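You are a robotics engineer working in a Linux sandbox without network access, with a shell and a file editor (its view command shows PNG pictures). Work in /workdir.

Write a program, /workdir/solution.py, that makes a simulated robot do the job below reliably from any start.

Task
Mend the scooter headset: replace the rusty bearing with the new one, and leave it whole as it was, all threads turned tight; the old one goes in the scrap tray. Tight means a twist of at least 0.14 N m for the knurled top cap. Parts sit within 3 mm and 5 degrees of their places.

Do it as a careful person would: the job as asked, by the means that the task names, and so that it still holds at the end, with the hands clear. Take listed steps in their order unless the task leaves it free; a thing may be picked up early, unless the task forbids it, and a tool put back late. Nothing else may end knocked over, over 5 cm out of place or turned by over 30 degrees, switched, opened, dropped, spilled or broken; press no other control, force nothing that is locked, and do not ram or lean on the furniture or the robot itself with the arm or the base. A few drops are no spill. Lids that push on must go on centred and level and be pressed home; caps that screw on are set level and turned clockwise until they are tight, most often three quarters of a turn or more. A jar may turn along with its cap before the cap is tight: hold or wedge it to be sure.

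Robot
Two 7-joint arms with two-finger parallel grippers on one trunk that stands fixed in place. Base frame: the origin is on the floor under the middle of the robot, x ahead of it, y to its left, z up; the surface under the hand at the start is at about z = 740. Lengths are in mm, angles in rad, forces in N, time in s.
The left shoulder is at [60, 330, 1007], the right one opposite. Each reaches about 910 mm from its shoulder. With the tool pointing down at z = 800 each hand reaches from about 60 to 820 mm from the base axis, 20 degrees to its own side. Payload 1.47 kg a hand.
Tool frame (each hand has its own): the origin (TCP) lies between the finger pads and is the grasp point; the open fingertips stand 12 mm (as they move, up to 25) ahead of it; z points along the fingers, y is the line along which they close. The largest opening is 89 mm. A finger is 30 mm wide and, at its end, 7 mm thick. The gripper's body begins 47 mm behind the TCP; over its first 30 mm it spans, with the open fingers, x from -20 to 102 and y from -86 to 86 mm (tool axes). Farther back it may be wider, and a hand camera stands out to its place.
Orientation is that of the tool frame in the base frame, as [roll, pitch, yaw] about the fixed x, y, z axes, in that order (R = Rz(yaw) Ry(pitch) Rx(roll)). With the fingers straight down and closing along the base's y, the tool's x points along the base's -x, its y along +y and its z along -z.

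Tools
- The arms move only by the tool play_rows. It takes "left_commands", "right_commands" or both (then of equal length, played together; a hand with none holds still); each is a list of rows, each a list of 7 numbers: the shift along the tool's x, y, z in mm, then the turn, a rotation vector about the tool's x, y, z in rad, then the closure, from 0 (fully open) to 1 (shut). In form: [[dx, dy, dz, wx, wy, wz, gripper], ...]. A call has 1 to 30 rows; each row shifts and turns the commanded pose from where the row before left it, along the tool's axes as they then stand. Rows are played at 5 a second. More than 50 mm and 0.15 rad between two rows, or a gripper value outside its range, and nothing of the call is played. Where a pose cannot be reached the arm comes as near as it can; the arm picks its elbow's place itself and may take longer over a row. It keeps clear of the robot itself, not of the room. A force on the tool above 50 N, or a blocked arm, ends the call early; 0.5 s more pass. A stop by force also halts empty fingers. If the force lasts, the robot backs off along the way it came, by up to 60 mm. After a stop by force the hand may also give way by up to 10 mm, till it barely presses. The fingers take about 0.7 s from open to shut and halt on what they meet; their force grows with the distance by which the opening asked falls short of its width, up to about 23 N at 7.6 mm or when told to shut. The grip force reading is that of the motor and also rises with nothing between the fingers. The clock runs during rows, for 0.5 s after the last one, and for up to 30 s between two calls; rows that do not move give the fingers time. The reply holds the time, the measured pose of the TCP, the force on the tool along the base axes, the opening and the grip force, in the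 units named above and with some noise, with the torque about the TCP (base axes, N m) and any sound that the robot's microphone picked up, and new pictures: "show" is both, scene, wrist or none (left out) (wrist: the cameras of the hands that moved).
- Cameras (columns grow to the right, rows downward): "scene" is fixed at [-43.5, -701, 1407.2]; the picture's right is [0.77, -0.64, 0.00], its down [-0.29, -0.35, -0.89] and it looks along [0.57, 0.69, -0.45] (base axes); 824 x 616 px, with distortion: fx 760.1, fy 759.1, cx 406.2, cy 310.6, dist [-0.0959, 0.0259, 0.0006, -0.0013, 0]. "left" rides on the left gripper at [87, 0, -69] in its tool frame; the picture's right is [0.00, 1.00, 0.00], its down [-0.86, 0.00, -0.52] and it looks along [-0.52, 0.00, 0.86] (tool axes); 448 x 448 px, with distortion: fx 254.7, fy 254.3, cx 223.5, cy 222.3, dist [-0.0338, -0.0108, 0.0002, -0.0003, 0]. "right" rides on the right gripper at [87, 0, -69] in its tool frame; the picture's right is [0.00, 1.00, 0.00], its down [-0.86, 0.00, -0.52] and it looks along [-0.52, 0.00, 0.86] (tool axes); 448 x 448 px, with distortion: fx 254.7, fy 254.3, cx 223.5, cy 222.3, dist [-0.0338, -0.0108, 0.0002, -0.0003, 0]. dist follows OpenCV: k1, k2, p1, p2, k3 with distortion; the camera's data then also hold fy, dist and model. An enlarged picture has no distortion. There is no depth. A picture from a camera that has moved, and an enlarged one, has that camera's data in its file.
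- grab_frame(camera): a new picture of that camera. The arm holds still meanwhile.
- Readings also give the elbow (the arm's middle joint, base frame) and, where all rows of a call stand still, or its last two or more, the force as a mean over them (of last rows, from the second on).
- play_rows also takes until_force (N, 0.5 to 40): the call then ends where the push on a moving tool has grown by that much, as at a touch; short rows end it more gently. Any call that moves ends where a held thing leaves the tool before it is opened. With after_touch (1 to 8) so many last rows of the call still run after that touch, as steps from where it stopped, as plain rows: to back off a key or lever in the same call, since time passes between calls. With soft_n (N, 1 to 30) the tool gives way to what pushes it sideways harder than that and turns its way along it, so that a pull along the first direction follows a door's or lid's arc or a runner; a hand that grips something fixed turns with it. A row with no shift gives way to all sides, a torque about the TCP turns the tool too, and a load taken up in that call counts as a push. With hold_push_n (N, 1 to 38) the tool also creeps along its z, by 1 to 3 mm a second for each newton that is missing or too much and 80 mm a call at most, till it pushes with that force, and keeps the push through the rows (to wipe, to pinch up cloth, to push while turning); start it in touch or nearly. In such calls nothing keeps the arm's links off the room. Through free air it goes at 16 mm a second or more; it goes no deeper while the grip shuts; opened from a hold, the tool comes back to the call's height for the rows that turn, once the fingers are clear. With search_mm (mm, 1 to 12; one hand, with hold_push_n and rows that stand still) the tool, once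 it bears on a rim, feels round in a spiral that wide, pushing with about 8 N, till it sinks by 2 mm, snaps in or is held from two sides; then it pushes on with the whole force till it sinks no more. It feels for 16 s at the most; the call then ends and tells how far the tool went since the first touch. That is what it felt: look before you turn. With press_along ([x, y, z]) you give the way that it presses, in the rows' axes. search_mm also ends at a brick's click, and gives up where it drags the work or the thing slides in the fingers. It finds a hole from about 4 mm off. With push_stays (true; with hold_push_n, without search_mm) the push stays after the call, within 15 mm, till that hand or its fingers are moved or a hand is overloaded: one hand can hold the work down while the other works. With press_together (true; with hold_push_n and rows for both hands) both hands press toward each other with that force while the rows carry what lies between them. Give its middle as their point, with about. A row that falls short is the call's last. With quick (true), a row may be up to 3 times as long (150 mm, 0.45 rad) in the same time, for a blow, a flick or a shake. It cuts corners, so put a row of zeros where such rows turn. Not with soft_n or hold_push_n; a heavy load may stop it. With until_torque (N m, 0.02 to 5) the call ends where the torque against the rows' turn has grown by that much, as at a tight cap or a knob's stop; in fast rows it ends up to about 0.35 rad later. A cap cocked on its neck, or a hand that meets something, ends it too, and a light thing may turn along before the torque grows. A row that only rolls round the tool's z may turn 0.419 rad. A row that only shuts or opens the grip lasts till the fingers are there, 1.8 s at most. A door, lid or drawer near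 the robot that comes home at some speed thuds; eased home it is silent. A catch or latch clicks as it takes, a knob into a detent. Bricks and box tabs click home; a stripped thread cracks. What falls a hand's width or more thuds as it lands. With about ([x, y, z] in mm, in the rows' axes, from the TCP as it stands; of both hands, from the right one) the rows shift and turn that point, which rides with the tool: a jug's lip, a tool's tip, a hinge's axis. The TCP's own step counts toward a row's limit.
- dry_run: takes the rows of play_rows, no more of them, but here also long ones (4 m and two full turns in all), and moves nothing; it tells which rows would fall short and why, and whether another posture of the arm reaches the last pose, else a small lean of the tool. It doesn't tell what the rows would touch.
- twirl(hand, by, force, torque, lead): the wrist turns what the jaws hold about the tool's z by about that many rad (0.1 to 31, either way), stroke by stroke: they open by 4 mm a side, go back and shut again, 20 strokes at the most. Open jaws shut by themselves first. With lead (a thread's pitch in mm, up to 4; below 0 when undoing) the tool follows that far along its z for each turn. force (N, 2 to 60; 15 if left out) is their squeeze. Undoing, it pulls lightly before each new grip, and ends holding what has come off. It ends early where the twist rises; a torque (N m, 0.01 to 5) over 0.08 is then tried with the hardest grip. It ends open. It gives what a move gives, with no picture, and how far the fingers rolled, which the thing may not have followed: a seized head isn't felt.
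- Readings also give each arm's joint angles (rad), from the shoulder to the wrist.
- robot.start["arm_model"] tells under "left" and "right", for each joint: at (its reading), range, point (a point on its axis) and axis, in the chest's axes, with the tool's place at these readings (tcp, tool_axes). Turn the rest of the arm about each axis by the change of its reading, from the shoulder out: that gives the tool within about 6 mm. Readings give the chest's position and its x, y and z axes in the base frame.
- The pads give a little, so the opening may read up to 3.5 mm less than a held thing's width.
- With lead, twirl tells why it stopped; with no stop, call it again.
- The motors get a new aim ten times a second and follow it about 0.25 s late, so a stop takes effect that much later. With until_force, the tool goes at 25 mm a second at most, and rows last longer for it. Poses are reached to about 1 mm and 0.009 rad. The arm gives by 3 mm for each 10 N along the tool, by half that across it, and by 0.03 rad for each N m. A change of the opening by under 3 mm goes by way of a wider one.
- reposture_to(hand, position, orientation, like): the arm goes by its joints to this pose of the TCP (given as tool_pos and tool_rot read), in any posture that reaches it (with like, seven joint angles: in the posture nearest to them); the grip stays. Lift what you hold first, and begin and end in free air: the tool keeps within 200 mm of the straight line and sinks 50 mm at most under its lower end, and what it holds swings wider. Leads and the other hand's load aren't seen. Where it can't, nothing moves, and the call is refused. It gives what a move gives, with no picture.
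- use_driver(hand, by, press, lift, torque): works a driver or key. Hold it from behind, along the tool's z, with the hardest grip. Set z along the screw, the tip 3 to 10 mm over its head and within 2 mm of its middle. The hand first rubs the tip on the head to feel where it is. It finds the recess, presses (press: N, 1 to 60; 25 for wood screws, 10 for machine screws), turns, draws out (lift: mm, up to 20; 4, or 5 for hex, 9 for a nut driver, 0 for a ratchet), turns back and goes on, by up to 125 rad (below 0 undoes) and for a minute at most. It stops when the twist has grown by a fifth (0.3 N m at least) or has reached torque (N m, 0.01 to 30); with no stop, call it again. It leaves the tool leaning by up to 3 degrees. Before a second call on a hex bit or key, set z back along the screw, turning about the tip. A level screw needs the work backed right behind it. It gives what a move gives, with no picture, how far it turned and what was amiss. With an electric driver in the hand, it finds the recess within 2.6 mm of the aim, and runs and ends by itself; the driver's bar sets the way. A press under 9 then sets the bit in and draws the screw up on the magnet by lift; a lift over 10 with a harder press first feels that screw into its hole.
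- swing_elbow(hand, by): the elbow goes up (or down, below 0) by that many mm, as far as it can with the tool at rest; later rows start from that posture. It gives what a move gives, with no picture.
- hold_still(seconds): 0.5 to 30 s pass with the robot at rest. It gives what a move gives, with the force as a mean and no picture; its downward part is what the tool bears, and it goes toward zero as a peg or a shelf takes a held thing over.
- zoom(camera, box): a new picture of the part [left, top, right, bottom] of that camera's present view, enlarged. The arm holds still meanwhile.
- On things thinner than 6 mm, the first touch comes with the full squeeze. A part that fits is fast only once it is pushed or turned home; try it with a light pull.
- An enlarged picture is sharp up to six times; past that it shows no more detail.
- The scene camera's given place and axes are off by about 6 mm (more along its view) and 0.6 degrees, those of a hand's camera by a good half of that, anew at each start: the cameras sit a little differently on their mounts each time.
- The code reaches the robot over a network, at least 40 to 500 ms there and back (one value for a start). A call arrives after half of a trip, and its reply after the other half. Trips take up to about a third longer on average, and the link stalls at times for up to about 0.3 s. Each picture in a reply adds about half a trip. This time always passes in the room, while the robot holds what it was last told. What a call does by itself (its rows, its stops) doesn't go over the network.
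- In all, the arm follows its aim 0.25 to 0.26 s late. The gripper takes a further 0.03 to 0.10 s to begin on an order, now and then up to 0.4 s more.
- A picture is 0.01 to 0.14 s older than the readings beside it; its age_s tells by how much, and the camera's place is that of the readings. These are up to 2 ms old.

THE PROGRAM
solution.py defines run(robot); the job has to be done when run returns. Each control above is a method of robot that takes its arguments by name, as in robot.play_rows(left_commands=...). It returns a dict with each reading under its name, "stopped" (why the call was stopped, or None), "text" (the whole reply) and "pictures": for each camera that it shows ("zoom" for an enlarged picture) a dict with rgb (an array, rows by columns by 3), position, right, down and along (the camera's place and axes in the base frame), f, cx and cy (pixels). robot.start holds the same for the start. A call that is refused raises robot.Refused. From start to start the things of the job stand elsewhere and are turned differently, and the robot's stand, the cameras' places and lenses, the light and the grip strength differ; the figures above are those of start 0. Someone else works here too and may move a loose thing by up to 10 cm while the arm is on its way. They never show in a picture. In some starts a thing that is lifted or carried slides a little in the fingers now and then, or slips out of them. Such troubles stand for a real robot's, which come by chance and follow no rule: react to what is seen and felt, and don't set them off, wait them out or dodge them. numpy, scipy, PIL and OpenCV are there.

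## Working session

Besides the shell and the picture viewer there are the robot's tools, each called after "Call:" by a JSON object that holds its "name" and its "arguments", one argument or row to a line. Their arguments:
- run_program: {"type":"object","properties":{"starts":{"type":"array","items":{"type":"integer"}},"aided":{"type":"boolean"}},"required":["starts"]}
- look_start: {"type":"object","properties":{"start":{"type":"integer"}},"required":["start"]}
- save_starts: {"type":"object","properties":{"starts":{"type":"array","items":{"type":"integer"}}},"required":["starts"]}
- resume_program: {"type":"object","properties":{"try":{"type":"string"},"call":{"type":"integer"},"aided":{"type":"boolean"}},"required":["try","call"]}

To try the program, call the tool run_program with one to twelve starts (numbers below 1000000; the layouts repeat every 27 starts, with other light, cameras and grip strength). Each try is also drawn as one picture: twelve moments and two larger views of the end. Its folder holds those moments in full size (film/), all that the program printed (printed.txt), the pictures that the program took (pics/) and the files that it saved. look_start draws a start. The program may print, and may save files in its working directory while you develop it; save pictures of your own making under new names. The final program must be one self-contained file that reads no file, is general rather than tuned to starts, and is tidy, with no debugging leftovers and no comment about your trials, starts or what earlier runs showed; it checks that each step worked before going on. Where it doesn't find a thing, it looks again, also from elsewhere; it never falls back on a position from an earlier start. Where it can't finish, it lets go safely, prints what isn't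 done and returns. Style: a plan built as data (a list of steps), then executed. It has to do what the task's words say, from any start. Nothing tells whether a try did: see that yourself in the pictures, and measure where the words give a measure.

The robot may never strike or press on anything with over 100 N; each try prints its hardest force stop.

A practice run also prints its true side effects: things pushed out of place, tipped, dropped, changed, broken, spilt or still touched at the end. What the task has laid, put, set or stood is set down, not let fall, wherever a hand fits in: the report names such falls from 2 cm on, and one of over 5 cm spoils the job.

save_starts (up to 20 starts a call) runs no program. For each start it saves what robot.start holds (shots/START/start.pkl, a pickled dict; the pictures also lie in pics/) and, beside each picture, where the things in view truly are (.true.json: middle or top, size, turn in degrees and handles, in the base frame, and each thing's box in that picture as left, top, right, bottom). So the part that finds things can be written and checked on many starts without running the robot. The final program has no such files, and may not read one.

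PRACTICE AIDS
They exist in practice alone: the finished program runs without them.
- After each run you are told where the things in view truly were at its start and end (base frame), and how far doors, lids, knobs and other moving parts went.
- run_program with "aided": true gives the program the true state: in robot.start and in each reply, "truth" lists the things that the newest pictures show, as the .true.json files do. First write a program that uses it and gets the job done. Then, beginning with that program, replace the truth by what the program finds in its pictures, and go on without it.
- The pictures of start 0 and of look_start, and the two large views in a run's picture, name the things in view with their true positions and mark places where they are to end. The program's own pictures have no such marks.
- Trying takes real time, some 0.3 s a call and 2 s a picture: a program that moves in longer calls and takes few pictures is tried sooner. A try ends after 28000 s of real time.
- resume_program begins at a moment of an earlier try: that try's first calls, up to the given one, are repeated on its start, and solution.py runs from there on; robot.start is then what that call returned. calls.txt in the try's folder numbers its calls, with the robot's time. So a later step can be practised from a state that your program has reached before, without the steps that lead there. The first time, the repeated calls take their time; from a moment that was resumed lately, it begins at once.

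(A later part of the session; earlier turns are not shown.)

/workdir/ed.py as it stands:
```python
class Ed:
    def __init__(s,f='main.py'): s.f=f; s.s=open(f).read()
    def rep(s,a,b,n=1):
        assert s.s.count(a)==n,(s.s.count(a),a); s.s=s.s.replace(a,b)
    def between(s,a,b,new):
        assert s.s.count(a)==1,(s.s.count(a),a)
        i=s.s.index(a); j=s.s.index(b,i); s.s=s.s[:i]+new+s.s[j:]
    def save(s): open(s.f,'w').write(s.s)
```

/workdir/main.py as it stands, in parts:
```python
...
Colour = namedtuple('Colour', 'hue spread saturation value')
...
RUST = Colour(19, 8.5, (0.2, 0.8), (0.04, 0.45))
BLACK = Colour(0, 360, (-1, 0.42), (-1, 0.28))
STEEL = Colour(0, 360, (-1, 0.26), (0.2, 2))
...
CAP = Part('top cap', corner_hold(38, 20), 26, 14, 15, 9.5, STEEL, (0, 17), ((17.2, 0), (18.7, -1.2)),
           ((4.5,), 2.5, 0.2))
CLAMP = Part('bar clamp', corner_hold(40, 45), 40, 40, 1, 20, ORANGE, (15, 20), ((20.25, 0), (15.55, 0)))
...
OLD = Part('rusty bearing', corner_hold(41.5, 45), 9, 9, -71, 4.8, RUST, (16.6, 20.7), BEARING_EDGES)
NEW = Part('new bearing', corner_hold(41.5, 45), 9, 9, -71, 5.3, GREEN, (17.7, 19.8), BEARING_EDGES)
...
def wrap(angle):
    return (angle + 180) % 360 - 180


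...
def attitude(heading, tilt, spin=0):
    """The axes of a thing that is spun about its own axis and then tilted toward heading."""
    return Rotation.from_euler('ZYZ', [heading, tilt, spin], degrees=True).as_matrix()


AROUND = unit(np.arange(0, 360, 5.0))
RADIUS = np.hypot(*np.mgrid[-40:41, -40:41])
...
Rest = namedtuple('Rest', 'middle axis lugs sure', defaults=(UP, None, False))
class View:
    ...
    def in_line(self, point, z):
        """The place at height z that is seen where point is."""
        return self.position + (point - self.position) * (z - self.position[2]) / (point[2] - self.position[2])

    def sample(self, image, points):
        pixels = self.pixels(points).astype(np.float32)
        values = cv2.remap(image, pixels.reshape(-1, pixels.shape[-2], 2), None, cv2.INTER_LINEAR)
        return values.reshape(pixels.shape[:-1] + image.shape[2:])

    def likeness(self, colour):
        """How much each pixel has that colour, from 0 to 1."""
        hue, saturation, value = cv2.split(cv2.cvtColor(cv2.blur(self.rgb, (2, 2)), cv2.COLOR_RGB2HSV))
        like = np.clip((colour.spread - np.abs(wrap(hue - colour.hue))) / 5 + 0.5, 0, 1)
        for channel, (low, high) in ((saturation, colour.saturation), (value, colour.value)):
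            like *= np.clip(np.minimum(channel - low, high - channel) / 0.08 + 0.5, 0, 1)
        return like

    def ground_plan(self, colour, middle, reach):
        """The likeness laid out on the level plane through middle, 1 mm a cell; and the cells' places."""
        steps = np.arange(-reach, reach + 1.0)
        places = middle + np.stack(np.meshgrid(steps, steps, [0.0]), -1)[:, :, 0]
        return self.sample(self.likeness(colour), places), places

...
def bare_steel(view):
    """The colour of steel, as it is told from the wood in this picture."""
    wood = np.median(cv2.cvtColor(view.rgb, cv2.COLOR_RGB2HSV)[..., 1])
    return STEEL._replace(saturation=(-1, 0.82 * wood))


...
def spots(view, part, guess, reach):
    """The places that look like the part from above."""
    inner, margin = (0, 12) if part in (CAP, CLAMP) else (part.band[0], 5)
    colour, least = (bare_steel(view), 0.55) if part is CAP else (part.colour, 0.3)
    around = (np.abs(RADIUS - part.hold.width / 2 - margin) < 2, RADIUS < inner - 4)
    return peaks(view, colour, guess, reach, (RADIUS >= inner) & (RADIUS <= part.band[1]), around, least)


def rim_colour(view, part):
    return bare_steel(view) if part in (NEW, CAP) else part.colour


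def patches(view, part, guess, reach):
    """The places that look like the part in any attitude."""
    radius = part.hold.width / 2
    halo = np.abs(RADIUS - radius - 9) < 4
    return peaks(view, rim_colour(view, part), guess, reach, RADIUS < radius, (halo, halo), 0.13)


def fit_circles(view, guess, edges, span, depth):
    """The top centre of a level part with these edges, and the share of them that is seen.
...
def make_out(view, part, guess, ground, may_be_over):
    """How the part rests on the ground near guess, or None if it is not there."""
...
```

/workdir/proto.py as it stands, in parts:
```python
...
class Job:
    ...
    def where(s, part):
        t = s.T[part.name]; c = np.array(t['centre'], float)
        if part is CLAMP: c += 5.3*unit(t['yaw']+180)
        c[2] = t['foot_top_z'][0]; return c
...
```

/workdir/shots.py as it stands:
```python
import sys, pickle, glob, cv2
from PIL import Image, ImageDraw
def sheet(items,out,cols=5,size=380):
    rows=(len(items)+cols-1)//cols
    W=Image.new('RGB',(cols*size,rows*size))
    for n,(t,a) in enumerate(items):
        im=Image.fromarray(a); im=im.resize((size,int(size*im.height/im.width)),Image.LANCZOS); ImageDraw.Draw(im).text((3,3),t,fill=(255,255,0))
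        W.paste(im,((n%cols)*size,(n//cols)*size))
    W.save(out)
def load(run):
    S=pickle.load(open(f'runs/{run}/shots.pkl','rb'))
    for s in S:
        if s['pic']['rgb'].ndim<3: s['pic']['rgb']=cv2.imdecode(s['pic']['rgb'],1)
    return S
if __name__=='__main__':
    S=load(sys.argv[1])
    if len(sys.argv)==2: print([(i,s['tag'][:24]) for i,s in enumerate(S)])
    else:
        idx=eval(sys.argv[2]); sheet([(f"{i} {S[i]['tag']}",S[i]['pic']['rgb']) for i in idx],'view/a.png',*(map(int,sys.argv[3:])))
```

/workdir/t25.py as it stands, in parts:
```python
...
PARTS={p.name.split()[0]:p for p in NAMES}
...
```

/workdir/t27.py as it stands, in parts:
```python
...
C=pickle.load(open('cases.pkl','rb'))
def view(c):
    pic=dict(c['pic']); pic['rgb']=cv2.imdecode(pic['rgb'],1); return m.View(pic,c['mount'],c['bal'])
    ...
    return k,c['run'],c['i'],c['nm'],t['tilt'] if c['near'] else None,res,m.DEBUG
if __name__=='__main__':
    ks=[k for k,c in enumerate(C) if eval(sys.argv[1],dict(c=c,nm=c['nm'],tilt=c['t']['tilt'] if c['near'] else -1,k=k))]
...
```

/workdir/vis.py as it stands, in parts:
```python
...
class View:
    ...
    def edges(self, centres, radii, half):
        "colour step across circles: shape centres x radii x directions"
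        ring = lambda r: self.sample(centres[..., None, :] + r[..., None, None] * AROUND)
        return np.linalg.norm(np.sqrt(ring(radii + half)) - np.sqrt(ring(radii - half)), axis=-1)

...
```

```bash
cd /workdir && cat > t31.py <<'E'
import sys,pickle,math,numpy as np,cv2
from itertools import product
from multiprocessing import Pool
import main as m
from main import *
from t25 import PARTS
from t27 import C,view
from shots import sheet
def scores(v, part, guess, ground):
    sight = v.position - guess
    shades = cv2.GaussianBlur(np.sqrt(v.rgb), (0, 0), 0.3 * v.focal[0] / np.linalg.norm(sight))
    grid = np.array([[(x, y, 0.0)] for x, y in product(range(-6, 7), repeat=2)])
    R=part.hold.width/2; r=16.55 if part in (OLD,NEW) else 14.6
    def edginess(points, tangents):
        across = np.cross(tangents, sight)
        across *= 0.7 / np.linalg.norm(across, axis=1, keepdims=True)
        inner, outer = (v.sample(shades, points + sign * across) for sign in (-1, 1))
        return np.minimum(np.linalg.norm(outer - inner, axis=-1) / 0.08, 1)
    def fit(heading, tilt):
        height=R*math.sin(math.radians(tilt))+part.body/2*math.cos(math.radians(tilt))
        middles, axes = v.in_line(guess, ground + height) + grid, attitude(heading, tilt)
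        ways, axis = AROUND[::2] @ axes.T, axes[:, 2]
        top=part.body/2*axis; shown = ways @ sight > 0
        rims = np.vstack([*[top+h*axis+rr*ways for rr,h in (part.edges[0],part.edges[-1])], np.where(shown,R,r)[:,None]*ways-top])
        score = (edginess(middles + rims, np.cross(axis, np.tile(ways,(3,1))))).mean(-1)
        return round(float(score.max()),2),heading,tilt,middles[np.argmax(score),0]
    F=[fit(h,t) for h in range(0,360,15) for t in (20,28,36,44,55)]
    b=max(F,key=lambda f:f[0]); o=max((f for f in F if abs(wrap(f[1]-b[1]))>90),key=lambda f:f[0])
    return fit(0,0)[0],b,o[0]
def one(k):
    c=C[k]; v=view(c); part=PARTS[c['nm']]; mid=v.in_line(c['guess'],c['ground']+part.height)
    f=spots(v,part,mid,30)
    if not f: return k,None
    top,share=fit_circles(v,f[0],part.edges,3,14)
    if share>0.55 and c['near'] and not 10<c['t']['tilt']<170: return k,None
    return k,round(share,2),round(top[2]-c['ground']-part.height),*scores(v,part,f[0],c['ground'])
if __name__=='__main__':
    ks=[k for k,c in enumerate(C) if c['nm'] not in('top','bar')]
    with Pool(2) as p: R=p.map(one,ks,8)
    for r in R:
        if r[1] is not None:
            c=C[r[0]]; t=c['t']
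            print(r[0],c['nm'],t['tilt'] if c['near'] else None,'share',r[1],'dz',r[2],'lev',r[3],'tilted',r[4][:3],'opp',r[5],np.round(r[4][3]-t['centre']) if c['near'] else '')
E
time OMP_NUM_THREADS=1 python3 t31.py
```

```text
10 new 28 share 0.37 dz -15 lev 0.89 tilted (0.95, 300, 28) opp 0.92 [2. 0. 1.]
87 gold 0 share 0.51 dz -3 lev 0.99 tilted (1.0, 255, 20) opp 0.98 [-1.  0.  6.]
132 centring 160 share 0.57 dz 4 lev 0.94 tilted (0.97, 135, 20) opp 0.94 [ 2. -0.  1.]
139 purple 0 share 0.43 dz -1 lev 0.99 tilted (0.99, 165, 20) opp 0.98 [-1. -0.  6.]
173 rusty None share 0.87 dz 1 lev 0.95 tilted (0.96, 240, 28) opp 0.94 
233 purple 30 share 0.47 dz -8 lev 0.87 tilted (0.88, 165, 36) opp 0.85 [ 1.  2. 16.]
262 gold 33 share 0.4 dz -10 lev 0.84 tilted (0.89, 330, 36) opp 0.87 [ 3.  1. 17.]
320 centring None share 0.86 dz -3 lev 0.99 tilted (0.94, 300, 20) opp 0.9 
365 gold None share 0.53 dz 0 lev 0.87 tilted (0.92, 255, 20) opp 0.9 
535 new 22 share 0.58 dz 2 lev 0.96 tilted (1.0, 105, 20) opp 0.95 [ 1. -2. -1.]
626 new 18 share 0.69 dz 5 lev 0.95 tilted (0.97, 105, 20) opp 0.93 [-1.  1.  1.]
627 new 18 share 0.68 dz 3 lev 0.97 tilted (0.95, 90, 20) opp 0.94 [-1.  1.  1.]
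628 new 15 share 0.53 dz 2 lev 0.93 tilted (0.94, 15, 28) opp 0.91 [1. 1. 5.]
629 new 15 share 0.7 dz 4 lev 0.93 tilted (0.94, 45, 20) opp 0.94 [2. 1. 2.]
749 dust None share 0.83 dz -1 lev 0.9 tilted (0.93, 180, 20) opp 0.88 
903 centring None share 0.45 dz -2 lev 0.85 tilted (0.85, 165, 36) opp 0.84 
1020 rusty 35 share 0.39 dz 14 lev 0.84 tilted (0.93, 180, 36) opp 0.89 [1. 1. 1.]
1021 rusty 34 share 0.41 dz 10 lev 0.82 tilted (0.93, 165, 36) opp 0.87 [1. 2. 1.]
1022 rusty 33 share 0.37 dz 10 lev 0.83 tilted (0.94, 180, 36) opp 0.89 [1. 1. 1.]
1023 rusty 33 share 0.39 dz 10 lev 0.83 tilted (0.95, 180, 36) opp 0.86 [0. 0. 1.]
1024 rusty 33 share 0.43 dz 10 lev 0.83 tilted (0.94, 180, 36) opp 0.89 [1. 1. 1.]
1070 dust 36 share 0.35 dz 9 lev 0.72 tilted (0.88, 75, 36) opp 0.78 [2. 1. 0.]
1071 dust 41 share 0.32 dz 12 lev 0.61 tilted (0.92, 75, 44) opp 0.72 [ 2. -1.  1.]
1072 dust 42 share 0.31 dz 8 lev 0.64 tilted (0.92, 75, 44) opp 0.72 [1. 0. 1.]
1073 dust 29 share 0.42 dz 11 lev 0.77 tilted (0.9, 75, 28) opp 0.78 [ 3. -0. -0.]
1074 dust 29 share 0.39 dz 11 lev 0.79 tilted (0.9, 75, 28) opp 0.81 [ 1. -0. -0.]
1091 dust 28 share 0.4 dz 10 lev 0.77 tilted (0.91, 120, 20) opp 0.77 [-1.  1. -3.]
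1092 dust 31 share 0.4 dz 11 lev 0.74 tilted (0.91, 135, 28) opp 0.76 [ 0. -0. -1.]
1093 dust 32 share 0.28 dz 10 lev 0.7 tilted (0.92, 135, 36) opp 0.74 [ 1. -0.  1.]
1094 dust 35 share 0.37 dz 12 lev 0.67 tilted (0.91, 135, 36) opp 0.72 [-0. -0.  0.]
real	0m33.670s
user	0m49.910s
sys	0m16.261s
```

```bash
cd /workdir && python3 - <<'E'
from ed import Ed
e=Ed()
e.between('def cap_rest(view','    def fit(heading, tilt, height, radius','''def edge_gauge(view, guess):
    """A function that tells, from 0 to 1, how plainly edges run through points near guess along their tangents."""
    sight = view.position - guess
    shades = cv2.GaussianBlur(np.sqrt(view.rgb), (0, 0), 0.3 * view.focal[0] / np.linalg.norm(sight))

    def edginess(points, tangents):
        across = np.cross(tangents, sight)
        across *= 0.7 / np.linalg.norm(across, axis=1, keepdims=True)
        inner, outer = (view.sample(shades, points + sign * across) for sign in (-1, 1))
        return np.minimum(np.linalg.norm(outer - inner, axis=-1) / 0.08, 1)

    return edginess


def shifts(span):
    return np.array([[(x, y, 0.0)] for x, y in product(range(-span, span + 1), repeat=2)])


def cap_rest(view, guess, ground):
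    """How the cap lies near guess, by the rims of its head: level, keeled over or on its rim; or None."""
    sight, edginess, grid = view.position - guess, edge_gauge(view, guess), shifts(12)

''')
e.rep('''def rim_rest(view''','''def leaning_rest(view, ring, guess, ground):
    """How a ring near guess leans on something; None unless that fits its rims better than lying level."""
    sight, edginess, grid = view.position - guess, edge_gauge(view, guess), shifts(6)
    (outer, _), (inner, _) = faces = ring.edges[0], ring.edges[-1]

    def fit(heading, tilt):
        axes = attitude(heading, tilt)
        ways, axis = AROUND[::2] @ axes.T, axes[:, 2]
        middles = view.in_line(guess, ground + ring.body / 2 * axis[2] - outer * axes[2, 0]) + grid
        lower = np.where(ways @ sight > 0, outer, inner)[:, None] * ways - ring.body / 2 * axis
        rims = np.vstack([*[radius * ways + (ring.body / 2 + height) * axis for radius, height in faces], lower])
        score = edginess(middles + rims, np.cross(axis, np.tile(ways, (3, 1)))).mean(-1)
        return score.max(), Rest(middles[np.argmax(score), 0], axis)

    score, rest = max((fit(*way) for way in product(range(0, 360, 15), (28, 36, 44, 55))), key=lambda result: result[0])
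    return rest if score > fit(0, 0)[0] + 0.06 else None


def rim_rest(view''')
e.rep('''    if share < 0.25:
        top = rough
''','''    if may_be_over and part not in (CAP, CLAMP) and share < 0.47 and top[2] > ground + part.height + 3:
        rest = leaning_rest(view, part, rough, ground)
        if rest:
            return rest
    if share < 0.25:
        top = rough
''')
e.save()
E
sed -n '/^def edge_gauge/,/^def rim_rest/p' main.py | awk 'length>120'
OMP_NUM_THREADS=1 python3 t27.py "nm not in ('bar',) and tilt>=0 and c['run']!='024_start108'" | cut -c1-900
python3 - <<'E'
import main as m,numpy as np,cv2
from t27 import C,view
for k in (327,1025,1026,1031):
    c=C[k]; v=view(c); p=np.array(c['t']['centre'],float)+18*m.UP
    rgb=v.sample(v.rgb,p[None,None]); print(k,rgb,cv2.cvtColor(rgb,cv2.COLOR_RGB2HSV), m.patches(v,m.OLD,p-18*m.UP,35), m.spots(v,m.OLD,c['guess'],30))
E
```

```text
[(('centring', 0, 'okS'), 86), (('centring', 160, 'wrong'), 1), (('centring', 180, 'ok'), 11), (('dust', 0, 'okS'), 82), (('dust', 20, 'ok'), 3), (('dust', 40, 'ok'), 6), (('dust', 180, 'ok'), 12), (('gold', 0, 'okS'), 80), (('gold', 40, 'wrong'), 1), (('gold', 180, 'okS'), 3), (('new', 0, 'ok'), 4), (('new', 0, 'okS'), 72), (('new', 20, 'wrong'), 6), (('new', 80, 'ok'), 3), (('new', 180, 'okS'), 2), (('purple', 0, 'okS'), 88), (('purple', 40, 'wrong'), 1), (('purple', 180, 'okS'), 4), (('rusty', 0, 'okS'), 10), (('rusty', 40, 'ok'), 5), (('rusty', 80, 'miss'), 6), (('rusty', 80, 'ok'), 3), (('rusty', 180, 'okS'), 23), (('top', 0, 'ok'), 2), (('top', 0, 'okS'), 90), (('top', 40, 'ok'), 61), (('top', 40, 'wrong'), 1), (('top', 180, 'ok'), 3)]
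10 021_start100 41 new 28 wrong0/28 d3 []
132 021_start107 68 centring 160 wrong0/160 d1 []
233 024_start101 29 purple 30 wrong0/30 d1 []
262 024_start102 38 gold 33 wrong0/33 d2 []
535 024_start111 52 new 22 wrong0/22 d2 []
626 026_start115 45 new 18 wrong0/18 d1 []
627 026_start115 46 new 18 wrong0/18 d1 []
628 026_start115 47 new 15 wrong0/15 d2 []
629 026_start115 48 new 15 wrong0/15 d2 []
926 032_start130 88 top 41 wrong41/41 d10 []
1025 032_start132 48 rusty 90 miss []
1026 032_start132 62 rusty 90 miss []
1031 032_start132 82 rusty 90 miss []
1034 032_start132 100 rusty 90 miss []
1039 032_start132 120 rusty 90 miss []
1041 032_start132 137 rusty 90 miss []
327 [[[0.303732   0.15085444 0.08031689]]] [[[18.94344    0.7355663  0.303732 ]]] [array([557., 103., 773.])] []
1025 [[[0.29529282 0.15435575 0.08322594]]] [[[20.124716    0.71815765  0.29529282]]] [array([457., -72., 777.])] []
1026 [[[0.51847154 0.29214972 0.17668031]]] [[[20.270159    0.6592283   0.51847154]]] [array([462., -56., 777.])] []
1031 [[[0.4333433  0.2381252  0.14098962]]] [[[19.935211   0.6746467  0.4333433]]] [array([457., -73., 777.])] []
```

```bash
cd /workdir && python3 - <<'E'
import main as m,numpy as np,cv2
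from main import *
from t27 import C,view
from shots import sheet
it=[]
for k in (327,1025,1026,1031):
    c=C[k]; v=view(c); width=41.5
    for rough in patches(v,OLD,v.in_line(c['guess'],c['ground']+width/2),35):
        plan, places = v.ground_plan(rim_colour(v, OLD), rough, 40)
        points = places[(plan > 0.4) & (RADIUS < width / 2 + 7)][:, :2]
        ways = np.linalg.svd(points - points.mean(0), full_matrices=False)[2]
        low, high = np.percentile(points @ ways.T, (1, 99), axis=0)
        print(k,high-low, c['t']['centre'],rough)
    it.append((str(k),np.uint8(np.dstack([v.likeness(RUST)]*3)*255)))
sheet(it,'view/a.png',4,330)
E
```

```text
327 [40.08908014 27.45539926] [557.0, 103.0, 773.0] [557.89360665 103.57974639 772.75      ]
1025 [49.93254548 22.85877705] [450.0, -74.0, 777.0] [456.40061985 -72.19614992 776.75      ]
1026 [52.05141928 17.85997733] [450.0, -74.0, 777.0] [460.26804303 -55.43411037 776.75      ]
1031 [50.39420129 23.33547213] [450.0, -74.0, 777.0] [457.60238054 -72.01937794 776.75      ]
```

View /workdir/view/a.png

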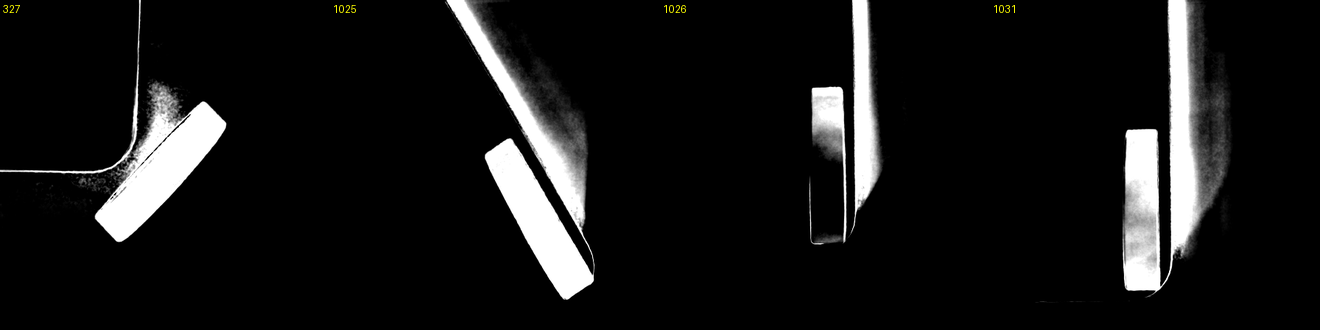

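```bash
cd /workdir && python3 - <<'E'
from ed import Ed
e=Ed()
e.rep("BLACK = Colour(","RUSTY_SIDE = Colour(20, 7, (0.62, 0.9), (0.1, 0.7))\nBLACK = Colour(")
e.rep("    return bare_steel(view) if part in (NEW, CAP) else part.colour","    if part in (NEW, CAP):\n        return bare_steel(view)\n    return RUSTY_SIDE if part is OLD else part.colour")
e.save()
import main as m,numpy as np,cv2
from main import *
from t27 import C,view
from shots import sheet
it=[]
for k in (327,328,329,1025,1026,1031,1034,1039):
    c=C[k]; v=view(c); r=make_out(v,OLD,c['guess'],c['ground'],True); print(k,r and np.round(r.middle-c['t']['centre'],1), r and np.round(r.axis,2))
    it.append((str(k),np.uint8(np.dstack([v.likeness(RUSTY_SIDE)]*3)*255)))
sheet(it,'view/a.png',8,160)
E
OMP_NUM_THREADS=1 python3 t27.py "nm not in ('bar','top') and tilt<0" | cut -c1-600
```

```text
327 [ 1.3  1.1 -0.2] [0.69 0.72 0.  ]
328 [-0.1 -0.5 -0.2] [0.66 0.75 0.  ]
329 [-0.6 -0.7 -0.2] [0.67 0.74 0.  ]
1025 [ 1.9  1.6 -0.2] [-1.    0.08  0.  ]
1026 [ 2.4  2.8 -0.2] [ 1.  -0.1  0. ]
1031 [ 2.7  2.5 -0.2] [-0.99  0.15  0.  ]
1034 [ 2.3  3.1 -0.2] [-0.99  0.11  0.  ]
1039 [ 2.5  2.8 -0.2] [-0.99  0.12  0.  ]
[(('centring', -1, 'ok'), 10), (('centring', -1, 'wrong'), 1), (('dust', -1, 'ok'), 102), (('dust', -1, 'okS'), 1), (('dust', -1, 'phant'), 20), (('gold', -1, 'ok'), 34), (('gold', -1, 'okS'), 1), (('new', -1, 'ok'), 9), (('new', -1, 'wrong'), 1), (('purple', -1, 'ok'), 7), (('rusty', -1, 'ok'), 19), (('rusty', -1, 'okS'), 1)]
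43 021_start103 47 dust None phantom []
534 024_start111 51 new None wrong90/22 d4 []
552 026_start112 44 centring None wrong90/180 d16 []
560 026_start112 58 dust None phantom []
681 026_start117 73 dust None phantom []
682 026_start117 74 dust None phantom []
683 026_start117 75 dust None phantom []
690 026_start117 95 dust None phantom []
703 026_start117 121 dust None phantom []
704 026_start117 122 dust None phantom []
705 026_start117 123 dust None phantom []
717 026_start117 148 dust None phantom []
718 026_start117 149 dust None phantom []
732 026_start117 176 dust None phantom []
975 032_start131 48 dust None phantom []
978 032_start131 66 dust None phantom []
983 032_start131 71 dust None phantom []
989 032_start131 92 dust None phantom []
993 032_start131 111 dust None phantom []
994 032_start131 112 dust None phantom []
997 032_start131 115 dust None phantom []
1003 032_start131 136 dust None phantom []
```

View /workdir/view/a.png

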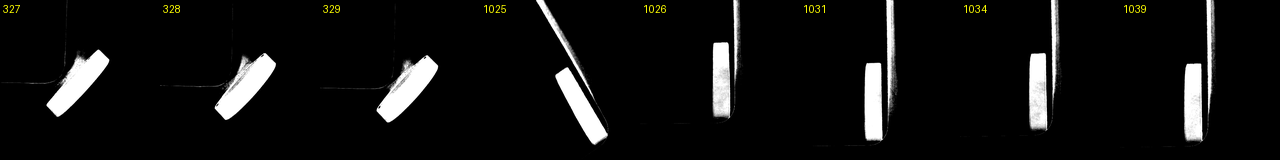

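```bash
cd /workdir && cp main.py main_v7a.py && awk 'length>120' main.py; time OMP_NUM_THREADS=1 python3 mock.py "list(range(200,260))" 2>&1 | tail -12; cat main.py dev.py scen_tray.py > solution.py
```

```text
Counter({('top cap', 'ok'): 18, ('bar clamp', 'ok'): 16, ('centring ring', 'ok'): 10, ('gold spacer', 'ok'): 7, ('dust cover', 'ok'): 6, ('centring ring', 'out of reach'): 2, ('dust cover', 'out of reach'): 1})
grips Counter({2: 29, 3: 14, 1: 12, 4: 2}) dist [ 762.  1729.4 2342. ] cpu [2. 5. 6.] short 0
202 centring ring out of reach [571.0, 66.0] [-10.0, 81.0] 90 23 0 0 3 4 ['outofreach','outofreach','outofreach']
228 centring ring out of reach [621.0, 16.0] [-28.0, 92.0] 180 37 0 0 3 5 ['outofreach','outofreach','outofreach']
253 dust cover out of reach [471.0, 16.0] [27.0, 206.0] 0 62 0 0 4 6 ['outofreach','outofreach','outofreach']
real	1m26.079s
user	2m47.785s
sys	0m0.122s
```

Call:
{"name": "run_program", "arguments": {
  "starts": [132,134,317,130,135,136,137,138],
  "aided": true
}}

```text
start 132: the program ran to its end; ended at 1085 s after 676 calls; force stops 0; side effects: none; picture: runs/033_start132/film.png
truly, at the start (base frame, mm): new bearing middle [411.0, 166.0, 766.0], turned -90.0 degrees; black dust cover middle [571.0, 16.0, 993.0], turned -90.0 degrees; gold headset spacer middle [571.0, 16.0, 1004.0], turned -90.0 degrees; purple headset spacer middle [571.0, 16.0, 1013.0], turned -90.0 degrees; orange bar clamp middle [571.0, 11.0, 1038.0], turned -90.0 degrees; knurled top cap middle [571.0, 16.0, 1059.0], turned -90.0 degrees; rusty bearing middle [571.0, 16.0, 981.0], turned -90.0 degrees; scrap tray top [418.0, -31.0, 756.0], turned 89.0 degrees; teal scooter middle [571.0, -194.0, 906.0], turned -90.0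 degrees
truly, at the end (base frame, mm): new bearing middle [571.0, 16.0, 981.0], turned -84.0 degrees; black dust cover middle [571.0, 16.0, 993.0], turned -92.0 degrees; gold headset spacer middle [571.0, 17.0, 1003.0], turned -91.0 degrees; purple headset spacer middle [571.0, 16.0, 1013.0], turned -92.0 degrees; orange bar clamp middle [571.0, 11.0, 1038.0], turned -90.0 degrees; knurled top cap middle [571.0, 17.0, 1064.0], turned -44.0 degrees; rusty bearing middle [417.0, -30.0, 760.0], turned -13.0 degrees; scrap tray top [418.0, -31.0, 756.0], turned 89.0 degrees; teal scooter middle [571.0, -193.0, 906.0], turned -90.0 degrees
  DROP call 190 purple spacer
  ! call 190 t338.7 put_aside:purple: dropped
    locate 196-200 purple spacer wall 26 tilt 0/0 sure True; miss [-0.0,0.4,-0.1]
    locate 206-210 purple spacer wall 47 tilt 0/0 sure True; miss [-0.2,0.6,-0.1]
  DROP call 293 centring ring
  ! call 293 t503.0 put_aside:centring: dropped
    locate 299-303 centring ring wall 24 tilt 0/0 sure True; miss [-0.1,1.2,0.5]
    locate 309-313 centring ring wall 45 tilt 0/0 sure True; miss [-0.4,0.7,0.5]
  DROP call 349 rusty bearing
  ! call 349 t604.2 scrap:rusty: dropped
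    locate 355-359 rusty bearing wall 38 tilt 0/0 sure True; miss [0.1,1.0,0.5]
    locate 365-373 rusty bearing wall 49 tilt 0/0 sure True; miss [-0.2,0.5,0.5]
  ! call 440 t745.7 go<bring:centring: the centring ring slipped in the fingers
    locate 445-452 centring ring wall -91 tilt 180/180 sure False; miss [-0.1,0.4,0.5]
The headset is mended.
calls 676 pics 83 t 1085.2

start 134: the program ran to its end; ended at 1137 s after 646 calls; force stops 0; side effects: rusty bearing was dropped, not set down; picture: runs/033_start134/film.png
truly, at the start (base frame, mm): new bearing middle [361.0, 166.0, 766.0], turned -90.0 degrees; black dust cover middle [521.0, 16.0, 993.0], turned -90.0 degrees; gold headset spacer middle [521.0, 16.0, 1004.0], turned -90.0 degrees; purple headset spacer middle [521.0, 16.0, 1013.0], turned -90.0 degrees; orange bar clamp middle [521.0, 11.0, 1038.0], turned -90.0 degrees; knurled top cap middle [521.0, 16.0, 1059.0], turned -90.0 degrees; rusty bearing middle [521.0, 16.0, 981.0], turned -90.0 degrees; scrap tray top [479.0, 178.0, 756.0], turned 163.0 degrees; teal scooter middle [521.0, -194.0, 906.0], turned -90.0 degrees
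truly, at the end (base frame, mm): new bearing middle [521.0, 16.0, 981.0], turned -90.0 degrees; black dust cover middle [522.0, 16.0, 993.0], turned -122.0 degrees; gold headset spacer middle [522.0, 17.0, 1003.0], turned -88.0 degrees; purple headset spacer middle [522.0, 16.0, 1013.0], turned -90.0 degrees; orange bar clamp middle [522.0, 11.0, 1038.0], turned -90.0 degrees; knurled top cap middle [522.0, 16.0, 1064.0], turned -32.0 degrees; rusty bearing middle [479.0, 179.0, 760.0], turned -16.0 degrees; scrap tray top [479.0, 178.0, 756.0], turned 164.0 degrees; teal scooter middle [521.0, -194.0, 906.0], turned -90.0 degrees
  DROP call 206 gold spacer
  ! call 206 t395.1 put_aside:gold: dropped
    locate 212-216 gold spacer wall 22 tilt 0/0 sure True; miss [1.5,-0.0,-0.3]
    locate 222-226 gold spacer wall 51 tilt 0/0 sure True; miss [1.5,0.1,-0.3]
  DROP call 257 dust cover
  ! call 257 t487.5 put_aside:dust: dropped
    locate 263-267 dust cover wall 33 tilt 180/180 sure False; miss [1.5,0.3,0.1]
    locate 273-277 dust cover wall 51 tilt 180/180 sure False; miss [1.3,-0.7,0.1]
    locate 291-295 dust cover wall -130 tilt 180/180 sure False; miss [1.5,-0.9,0.1]
  DROP call 371 rusty bearing
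  ! call 371 t707.1 scrap:rusty: dropped
    locate 377-384 rusty bearing wall 26 tilt 0/180 sure True; miss [1.7,0.1,0.3]
    locate 390-394 rusty bearing wall 50 tilt 0/180 sure True; miss [1.3,-0.9,0.3]
The headset is mended.
calls 646 pics 81 t 1136.6

start 317: the program ran to its end; ended at 1152 s after 661 calls; force stops 0; side effects: none; picture: runs/033_start317/film.png
truly, at the start (base frame, mm): new bearing middle [461.0, 116.0, 766.0], turned -90.0 degrees; black dust cover middle [621.0, -34.0, 993.0], turned -90.0 degrees; gold headset spacer middle [621.0, -34.0, 1004.0], turned -90.0 degrees; purple headset spacer middle [621.0, -34.0, 1013.0], turned -90.0 degrees; orange bar clamp middle [621.0, -39.0, 1038.0], turned -90.0 degrees; knurled top cap middle [621.0, -34.0, 1059.0], turned -90.0 degrees; rusty bearing middle [621.0, -34.0, 981.0], turned -90.0 degrees; scrap tray top [583.0, 139.0, 756.0], turned 42.0 degrees
truly, at the end (base frame, mm): new bearing middle [621.0, -34.0, 981.0], turned -89.0 degrees; black dust cover middle [621.0, -34.0, 993.0], turned 113.0 degrees; gold headset spacer middle [620.0, -34.0, 1003.0], turned -91.0 degrees; purple headset spacer middle [621.0, -34.0, 1013.0], turned -90.0 degrees; orange bar clamp middle [621.0, -40.0, 1038.0], turned -89.0 degrees; knurled top cap middle [620.0, -34.0, 1064.0], turned -29.0 degrees; rusty bearing middle [585.0, 139.0, 760.0], turned -43.0 degrees; scrap tray top [583.0, 139.0, 756.0], turned 42.0 degrees; teal scooter middle [621.0, -244.0, 906.0], turned -90.0 degrees
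  DROP call 227 dust cover
  ! call 227 t432.3 put_aside:dust: dropped
    locate 233-240 dust cover wall 33 tilt 180/180 sure False; miss [0.4,-0.8,0.3]
    locate 246-250 dust cover wall 49 tilt 180/180 sure False; miss [0.1,-0.8,0.3]
    locate 263-267 dust cover wall -129 tilt 180/180 sure False; miss [0.9,-1.2,0.3]
    locate 273-281 dust cover wall -128 tilt 180/180 sure False; miss [1.1,-1.1,0.3]
  DROP call 335 centring ring
  ! call 335 t618.8 put_aside:centring: dropped
    locate 341-345 centring ring wall 27 tilt 0/0 sure True; miss [0.3,-0.9,0.5]
    locate 351-359 centring ring wall 49 tilt 0/0 sure True; miss [0.9,-0.7,0.5]
  DROP call 397 rusty bearing
  ! call 397 t735.5 scrap:rusty: dropped
    locate 403-407 rusty bearing wall 26 tilt 0/0 sure True; miss [0.6,-0.9,0.5]
    locate 413-417 rusty bearing wall 46 tilt 0/0 sure True; miss [0.7,-0.7,0.5]
The headset is mended.
calls 661 pics 80 t 1152.3

start 130: the program ran to its end; ended at 1098 s after 507 calls; force stops 0; side effects: none; picture: runs/033_start130/film.png
truly, at the start (base frame, mm): new bearing middle [411.0, 116.0, 766.0], turned -90.0 degrees; black dust cover middle [571.0, -34.0, 993.0], turned -90.0 degrees; gold headset spacer middle [571.0, -34.0, 1004.0], turned -90.0 degrees; purple headset spacer middle [571.0, -34.0, 1013.0], turned -90.0 degrees; orange bar clamp middle [571.0, -39.0, 1038.0], turned -90.0 degrees; knurled top cap middle [571.0, -33.0, 1059.0], turned -90.0 degrees; rusty bearing middle [571.0, -34.0, 981.0], turned -90.0 degrees; scrap tray top [553.0, 122.0, 756.0], turned -83.0 degrees
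truly, at the end (base frame, mm): new bearing middle [411.0, 116.0, 766.0], turned -90.0 degrees; black dust cover middle [570.0, -34.0, 993.0], turned -90.0 degrees; gold headset spacer middle [933.0, 477.0, 758.0], turned 31.0 degrees; purple headset spacer middle [420.0, -195.0, 757.0], turned -89.0 degrees; orange bar clamp middle [421.0, -261.0, 772.0], turned -90.0 degrees; knurled top cap middle [419.0, 226.0, 765.0], turned 15.0 degrees; rusty bearing middle [571.0, -34.0, 981.0], turned -90.0 degrees; scrap tray top [553.0, 122.0, 756.0], turned -83.0 degrees; teal scooter middle [571.0, -244.0, 906.0], turned -90.0 degrees
  ! call 181 t322.9 go<carry_down: the purple spacer slipped in the fingers
  DROP call 224 gold spacer
  ! call 224 t388.0 put_aside:gold: dropped
  ! call 278 t502.8 locate:gold<_told:gold: the gold spacer is not to be found
    truth [933.0, 477.0, 758.0]
  ! call 331 t617.7 locate:gold<_told:gold: the gold spacer is not to be found
    truth [933.0, 477.0, 758.0]
  ! call 390 t783.5 locate:gold<_told:gold: the gold spacer is not to be found
    truth [933.0, 477.0, 758.0]
  ! call 443 t925.1 locate:gold<_told:gold: the gold spacer is not to be found
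    truth [933.0, 477.0, 758.0]
  ! call 502 t1091.6 locate:gold<_told:gold: the gold spacer is not to be found
    truth [933.0, 477.0, 758.0]
Stopped because the gold spacer is not to be found. Not done: take off the gold spacer; take off the dust cover; take off the centring ring; put the rusty bearing in the scrap tray; fit the new bearing; fit the centring ring; fit the dust cover; fit the gold spacer; fit the purple spacer; fit the bar clamp; cap
calls 507 pics 108 t 1097.8

start 135: the program ran to its end; ended at 1877 s after 948 calls; force stops 0; side effects: none; picture: runs/033_start135/film.png
truly, at the start (base frame, mm): new bearing middle [311.0, 166.0, 766.0], turned -90.0 degrees; black dust cover middle [471.0, 16.0, 993.0], turned -90.0 degrees; gold headset spacer middle [471.0, 16.0, 1004.0], turned -90.0 degrees; purple headset spacer middle [471.0, 16.0, 1013.0], turned -90.0 degrees; orange bar clamp middle [471.0, 11.0, 1038.0], turned -90.0 degrees; knurled top cap middle [471.0, 16.0, 1059.0], turned -90.0 degrees; rusty bearing middle [471.0, 16.0, 981.0], turned -90.0 degrees; scrap tray top [450.0, 174.0, 756.0], turned -149.0 degrees
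truly, at the end (base frame, mm): new bearing middle [311.0, 166.0, 766.0], turned -90.0 degrees; black dust cover middle [471.0, 16.0, 993.0], turned -90.0 degrees; gold headset spacer middle [321.0, -18.0, 774.0], turned -31.0 degrees; purple headset spacer middle [320.0, 97.0, 757.0], turned -90.0 degrees; orange bar clamp middle [321.0, -269.0, 772.0], turned -91.0 degrees; knurled top cap middle [320.0, 274.0, 765.0], turned 4.0 degrees; rusty bearing middle [471.0, 16.0, 981.0], turned -90.0 degrees; scrap tray top [332.0, -73.0, 756.0], turned -31.0 degrees; teal scooter middle [471.0, -194.0, 906.0], turned -90.0 degrees
e 409-425 gold spacer wall -142 tilt 90/90 sure False; miss [-0.8,-2.4,-4.5]
    locate 431-435 gold spacer wall -143 tilt 90/90 sure False; miss [-0.5,-2.5,-4.5]
    locate 443-454 gold spacer wall -144 tilt 90/90 sure False; miss [-0.8,-2.8,-4.5]
    locate 461-472 gold spacer wall -144 tilt 90/90 sure False; miss [-0.7,-3.1,-4.5]
    locate 478-482 gold spacer wall -144 tilt 90/90 sure False; miss [-0.9,-3.0,-4.5]
  ! call 541 t1089.0 locate:gold<_told:gold: the gold spacer is not to be found
    truth [321.0, -13.0, 774.0]
    locate 543-559 gold spacer wall -143 tilt 90/90 sure False; miss [-0.6,-2.7,-4.5]
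    locate 565-569 gold spacer wall -144 tilt 90/90 sure False; miss [-1.0,-2.1,-4.5]
    locate 577-588 gold spacer wall -145 tilt 90/90 sure False; miss [-0.6,-2.9,-4.5]
    locate 595-606 gold spacer wall -145 tilt 90/90 sure False; miss [-0.3,-2.9,-4.5]
    locate 612-616 gold spacer wall -144 tilt 90/90 sure False; miss [-0.1,-2.9,-4.5]
  ! call 675 t1349.3 locate:gold<_told:gold: the gold spacer is not to be found
    truth [322.0, -15.0, 774.0]
    locate 677-693 gold spacer wall -144 tilt 90/90 sure False; miss [-0.5,-2.6,-4.5]
    locate 699-703 gold spacer wall -145 tilt 90/90 sure False; miss [-0.7,-2.4,-4.5]
    locate 711-722 gold spacer wall -145 tilt 90/90 sure False; miss [-1.2,-3.0,-4.5]
    locate 729-740 gold spacer wall -145 tilt 90/90 sure False; miss [-0.9,-2.7,-4.5]
    locate 746-750 gold spacer wall -145 tilt 90/90 sure False; miss [-0.8,-3.1,-4.5]
  ! call 809 t1609.3 locate:gold<_told:gold: the gold spacer is not to be found
    truth [322.0, -16.0, 774.0]
    locate 811-827 gold spacer wall -145 tilt 90/90 sure False; miss [-1.1,-2.6,-4.5]
    locate 835-846 gold spacer wall -146 tilt 90/90 sure False; miss [-0.2,-3.1,-4.5]
    locate 852-856 gold spacer wall -147 tilt 90/90 sure False; miss [-1.0,-2.6,-4.5]
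    locate 863-874 gold spacer wall -147 tilt 90/90 sure False; miss [-0.8,-2.3,-4.5]
    locate 880-884 gold spacer wall -147 tilt 90/90 sure False; miss [-0.6,-2.3,-4.5]
  ! call 943 t1870.0 locate:gold<_told:gold: the gold spacer is not to be found
    truth [321.0, -18.0, 774.0]
Stopped because the gold spacer is not to be found. Not done: take off the gold spacer; take off the dust cover; take off the centring ring; put the rusty bearing in the scrap tray; fit the new bearing; fit the centring ring; fit the dust cover; fit the gold spacer; fit the purple spacer; fit the bar clamp; cap
calls 948 pics 161 t 1877.0

start 136: the program ran to its end; ended at 1469 s after 878 calls; force stops 0; side effects: none; picture: runs/033_start136/film.png
truly, at the start (base frame, mm): new bearing middle [361.0, 116.0, 766.0], turned -90.0 degrees; black dust cover middle [521.0, -34.0, 993.0], turned -90.0 degrees; gold headset spacer middle [521.0, -34.0, 1004.0], turned -90.0 degrees; purple headset spacer middle [521.0, -34.0, 1013.0], turned -90.0 degrees; orange bar clamp middle [521.0, -39.0, 1038.0], turned -90.0 degrees; knurled top cap middle [521.0, -34.0, 1059.0], turned -90.0 degrees; rusty bearing middle [521.0, -34.0, 981.0], turned -90.0 degrees; scrap tray top [478.0, 123.0, 756.0], turned -154.0 degrees; teal scooter middle [521.0, -244.0, 906.0], turned -90.0 degrees
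truly, at the end (base frame, mm): new bearing middle [522.0, -34.0, 981.0], turned -90.0 degrees; black dust cover middle [521.0, -33.0, 993.0], turned -92.0 degrees; gold headset spacer middle [521.0, -34.0, 1003.0], turned -89.0 degrees; purple headset spacer middle [522.0, -33.0, 1013.0], turned -6.0 degrees; orange bar clamp middle [522.0, -39.0, 1038.0], turned -89.0 degrees; knurled top cap middle [522.0, -34.0, 1064.0], turned -114.0 degrees; rusty bearing middle [481.0, 124.0, 760.0], turned -117.0 degrees; scrap tray top [478.0, 123.0, 756.0], turned -154.0 degrees; teal scooter middle [521.0, -244.0, 906.0], turned -90.0 degrees
  DROP call 179 purple spacer
  ! call 179 t333.3 put_aside:purple: dropped
    locate 185-189 purple spacer wall 25 tilt 0/0 sure True; miss [1.6,-0.1,-0.4]
    locate 195-199 purple spacer wall 49 tilt 0/0 sure True; miss [1.7,0.1,-0.4]
  DROP call 283 centring ring
  ! call 283 t522.0 put_aside:centring: dropped
    locate 289-293 centring ring wall 30 tilt 0/0 sure True; miss [0.9,0.2,0.3]
    locate 299-303 centring ring wall 50 tilt 0/0 sure True; miss [1.3,-0.4,0.3]
  DROP call 340 rusty bearing
  ! call 340 t621.2 scrap:rusty: dropped
    locate 346-350 rusty bearing wall 29 tilt 0/0 sure True; miss [0.8,0.1,0.3]
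    locate 356-360 rusty bearing wall 50 tilt 0/0 sure True; miss [1.1,-0.5,0.3]
    locate 558-568 top cap wall -278 tilt 0/180 sure False; miss [2.2,0.6,5.8]
    locate 580-584 top cap wall -110 tilt 0/180 sure False; miss [2.3,1.1,5.8]
    locate 599-603 top cap wall -72 tilt 0/180 sure False; miss [1.8,0.9,5.8]
    locate 616-620 top cap wall -161 tilt 0/180 sure False; miss [1.5,1.3,5.8]
    locate 635-639 top cap wall -216 tilt 0/180 sure False; miss [2.3,1.8,5.8]
    locate 654-658 top cap wall -274 tilt 0/180 sure False; miss [2.7,1.9,5.8]
    locate 671-675 top cap wall -332 tilt 0/180 sure False; miss [2.3,1.6,5.8]
    locate 689-693 top cap wall -73 tilt 0/180 sure False; miss [1.9,1.0,5.8]
    locate 708-712 top cap wall -392 tilt 0/180 sure False; miss [2.0,1.9,5.8]
    locate 727-731 top cap wall -111 tilt 0/180 sure False; miss [1.7,1.6,5.8]
    locate 745-749 top cap wall -450 tilt 0/180 sure False; miss [2.3,1.2,5.8]
    locate 763-767 top cap wall -73 tilt 0/180 sure False; miss [1.7,1.6,5.8]
  ! call 782 t1317.1 pick_up:top<take:top: the top cap cannot be taken up
    locate 784-788 top cap wall -160 tilt 0/180 sure False; miss [2.6,1.6,5.8]
    locate 815-819 top cap wall -109 tilt 180/180 sure False; miss [1.3,0.5,-6.2]
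    locate 832-839 top cap wall -77 tilt 41/41 sure False; miss [3.9,-2.8,5.5]
The headset is mended.
calls 878 pics 93 t 1469.2

start 137: the program ran to its end; ended at 1011 s after 629 calls; force stops 0; side effects: rusty bearing was dropped, not set down; picture: runs/033_start137/film.png
truly, at the start (base frame, mm): new bearing middle [311.0, 166.0, 766.0], turned -90.0 degrees; black dust cover middle [471.0, 16.0, 993.0], turned -90.0 degrees; gold headset spacer middle [471.0, 16.0, 1004.0], turned -90.0 degrees; purple headset spacer middle [471.0, 16.0, 1013.0], turned -90.0 degrees; orange bar clamp middle [471.0, 11.0, 1038.0], turned -90.0 degrees; knurled top cap middle [471.0, 16.0, 1059.0], turned -90.0 degrees; rusty bearing middle [471.0, 16.0, 981.0], turned -90.0 degrees; scrap tray top [467.0, 161.0, 756.0], turned 3.0 degrees; teal scooter middle [471.0, -194.0, 906.0], turned -90.0 degrees
truly, at the end (base frame, mm): new bearing middle [471.0, 17.0, 981.0], turned -99.0 degrees; black dust cover middle [471.0, 17.0, 993.0], turned -99.0 degrees; gold headset spacer middle [471.0, 17.0, 1003.0], turned -48.0 degrees; purple headset spacer middle [471.0, 17.0, 1013.0], turned -106.0 degrees; orange bar clamp middle [471.0, 11.0, 1038.0], turned -90.0 degrees; knurled top cap middle [471.0, 17.0, 1064.0], turned -32.0 degrees; rusty bearing middle [466.0, 160.0, 760.0], turned -145.0 degrees; scrap tray top [467.0, 159.0, 756.0], turned 3.0 degrees; teal scooter middle [471.0, -193.0, 906.0], turned -90.0 degrees
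  DROP call 192 purple spacer
  ! call 192 t343.0 put_aside:purple: dropped
    locate 198-208 purple spacer wall 25 tilt 0/0 sure True; miss [0.7,1.0,-0.4]
    locate 215-219 purple spacer wall 49 tilt 0/0 sure True; miss [0.8,0.9,-0.4]
  DROP call 253 gold spacer
  ! call 253 t438.0 put_aside:gold: dropped
    locate 259-263 gold spacer wall 27 tilt 0/0 sure True; miss [0.8,0.9,-0.4]
    locate 269-273 gold spacer wall 48 tilt 0/0 sure True; miss [0.6,0.4,-0.4]
  DROP call 372 rusty bearing
  ! call 372 t645.9 scrap:rusty: dropped
    locate 378-382 rusty bearing wall 24 tilt 0/0 sure True; miss [0.9,0.5,0.3]
    locate 388-392 rusty bearing wall 50 tilt 0/0 sure True; miss [0.6,0.2,0.3]
The headset is mended.
calls 629 pics 77 t 1010.8

start 138: the program ran to its end; ended at 694 s after 374 calls; force stops 0; side effects: none; picture: runs/033_start138/film.png
truly, at the start (base frame, mm): new bearing middle [461.0, 116.0, 766.0], turned -90.0 degrees; black dust cover middle [621.0, -34.0, 993.0], turned -90.0 degrees; gold headset spacer middle [621.0, -34.0, 1004.0], turned -90.0 degrees; purple headset spacer middle [621.0, -34.0, 1013.0], turned -90.0 degrees; orange bar clamp middle [621.0, -39.0, 1038.0], turned -90.0 degrees; knurled top cap middle [621.0, -33.0, 1059.0], turned -90.0 degrees; rusty bearing middle [621.0, -34.0, 981.0], turned -90.0 degrees; scrap tray top [606.0, 176.0, 756.0], turned 90.0 degrees
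truly, at the end (base frame, mm): new bearing middle [463.0, 117.0, 766.0], turned -90.0 degrees; blue centring ring middle [621.0, -33.0, 987.0], turned -88.0 degrees; black dust cover middle [640.0, -33.0, 1037.0], turned -85.0 degrees; gold headset spacer middle [733.0, -100.0, 745.0], turned 2.0 degrees; purple headset spacer middle [473.0, -176.0, 757.0], turned -39.0 degrees; orange bar clamp middle [476.0, -260.0, 772.0], turned -90.0 degrees; knurled top cap middle [473.0, 223.0, 765.0], turned 24.0 degrees; rusty bearing middle [621.0, -34.0, 981.0], turned -90.0 degrees; scrap tray top [607.0, 176.0, 756.0], turned 90.0 degrees; teal scooter middle [621.0, -243.0, 906.0], turned -90.0 degrees
  DROP call 193 purple spacer
  ! call 193 t345.2 put_aside:purple: dropped
    locate 199-203 purple spacer wall 24 tilt 0/0 sure True; miss [0.5,-0.7,-0.3]
    locate 209-213 purple spacer wall 49 tilt 0/0 sure True; miss [0.4,-0.7,-0.3]
  ! call 258 t467.3 pull_off:gold<take:gold: the fingers did not close on the gold spacer
  ! call 279 t509.4 pull_off:gold<take:gold: the fingers did not close on the gold spacer
  ! call 302 t554.0 pull_off:gold<take:gold: the fingers did not close on the gold spacer
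  ! call 322 t595.3 pull_off:gold<take:gold: the fingers did not close on the gold spacer
  ! call 346 t641.1 pull_off:gold<take:gold: the fingers did not close on the gold spacer
  ! call 368 t684.5 pull_off:gold<take:gold: the fingers did not close on the gold spacer
Stopped because the fingers did not close on the gold spacer. Not done: take off the gold spacer; take off the dust cover; take off the centring ring; put the rusty bearing in the scrap tray; fit the new bearing; fit the centring ring; fit the dust cover; fit the gold spacer; fit the purple spacer; fit the bar clamp; cap
calls 374 pics 33 t 693.5
```

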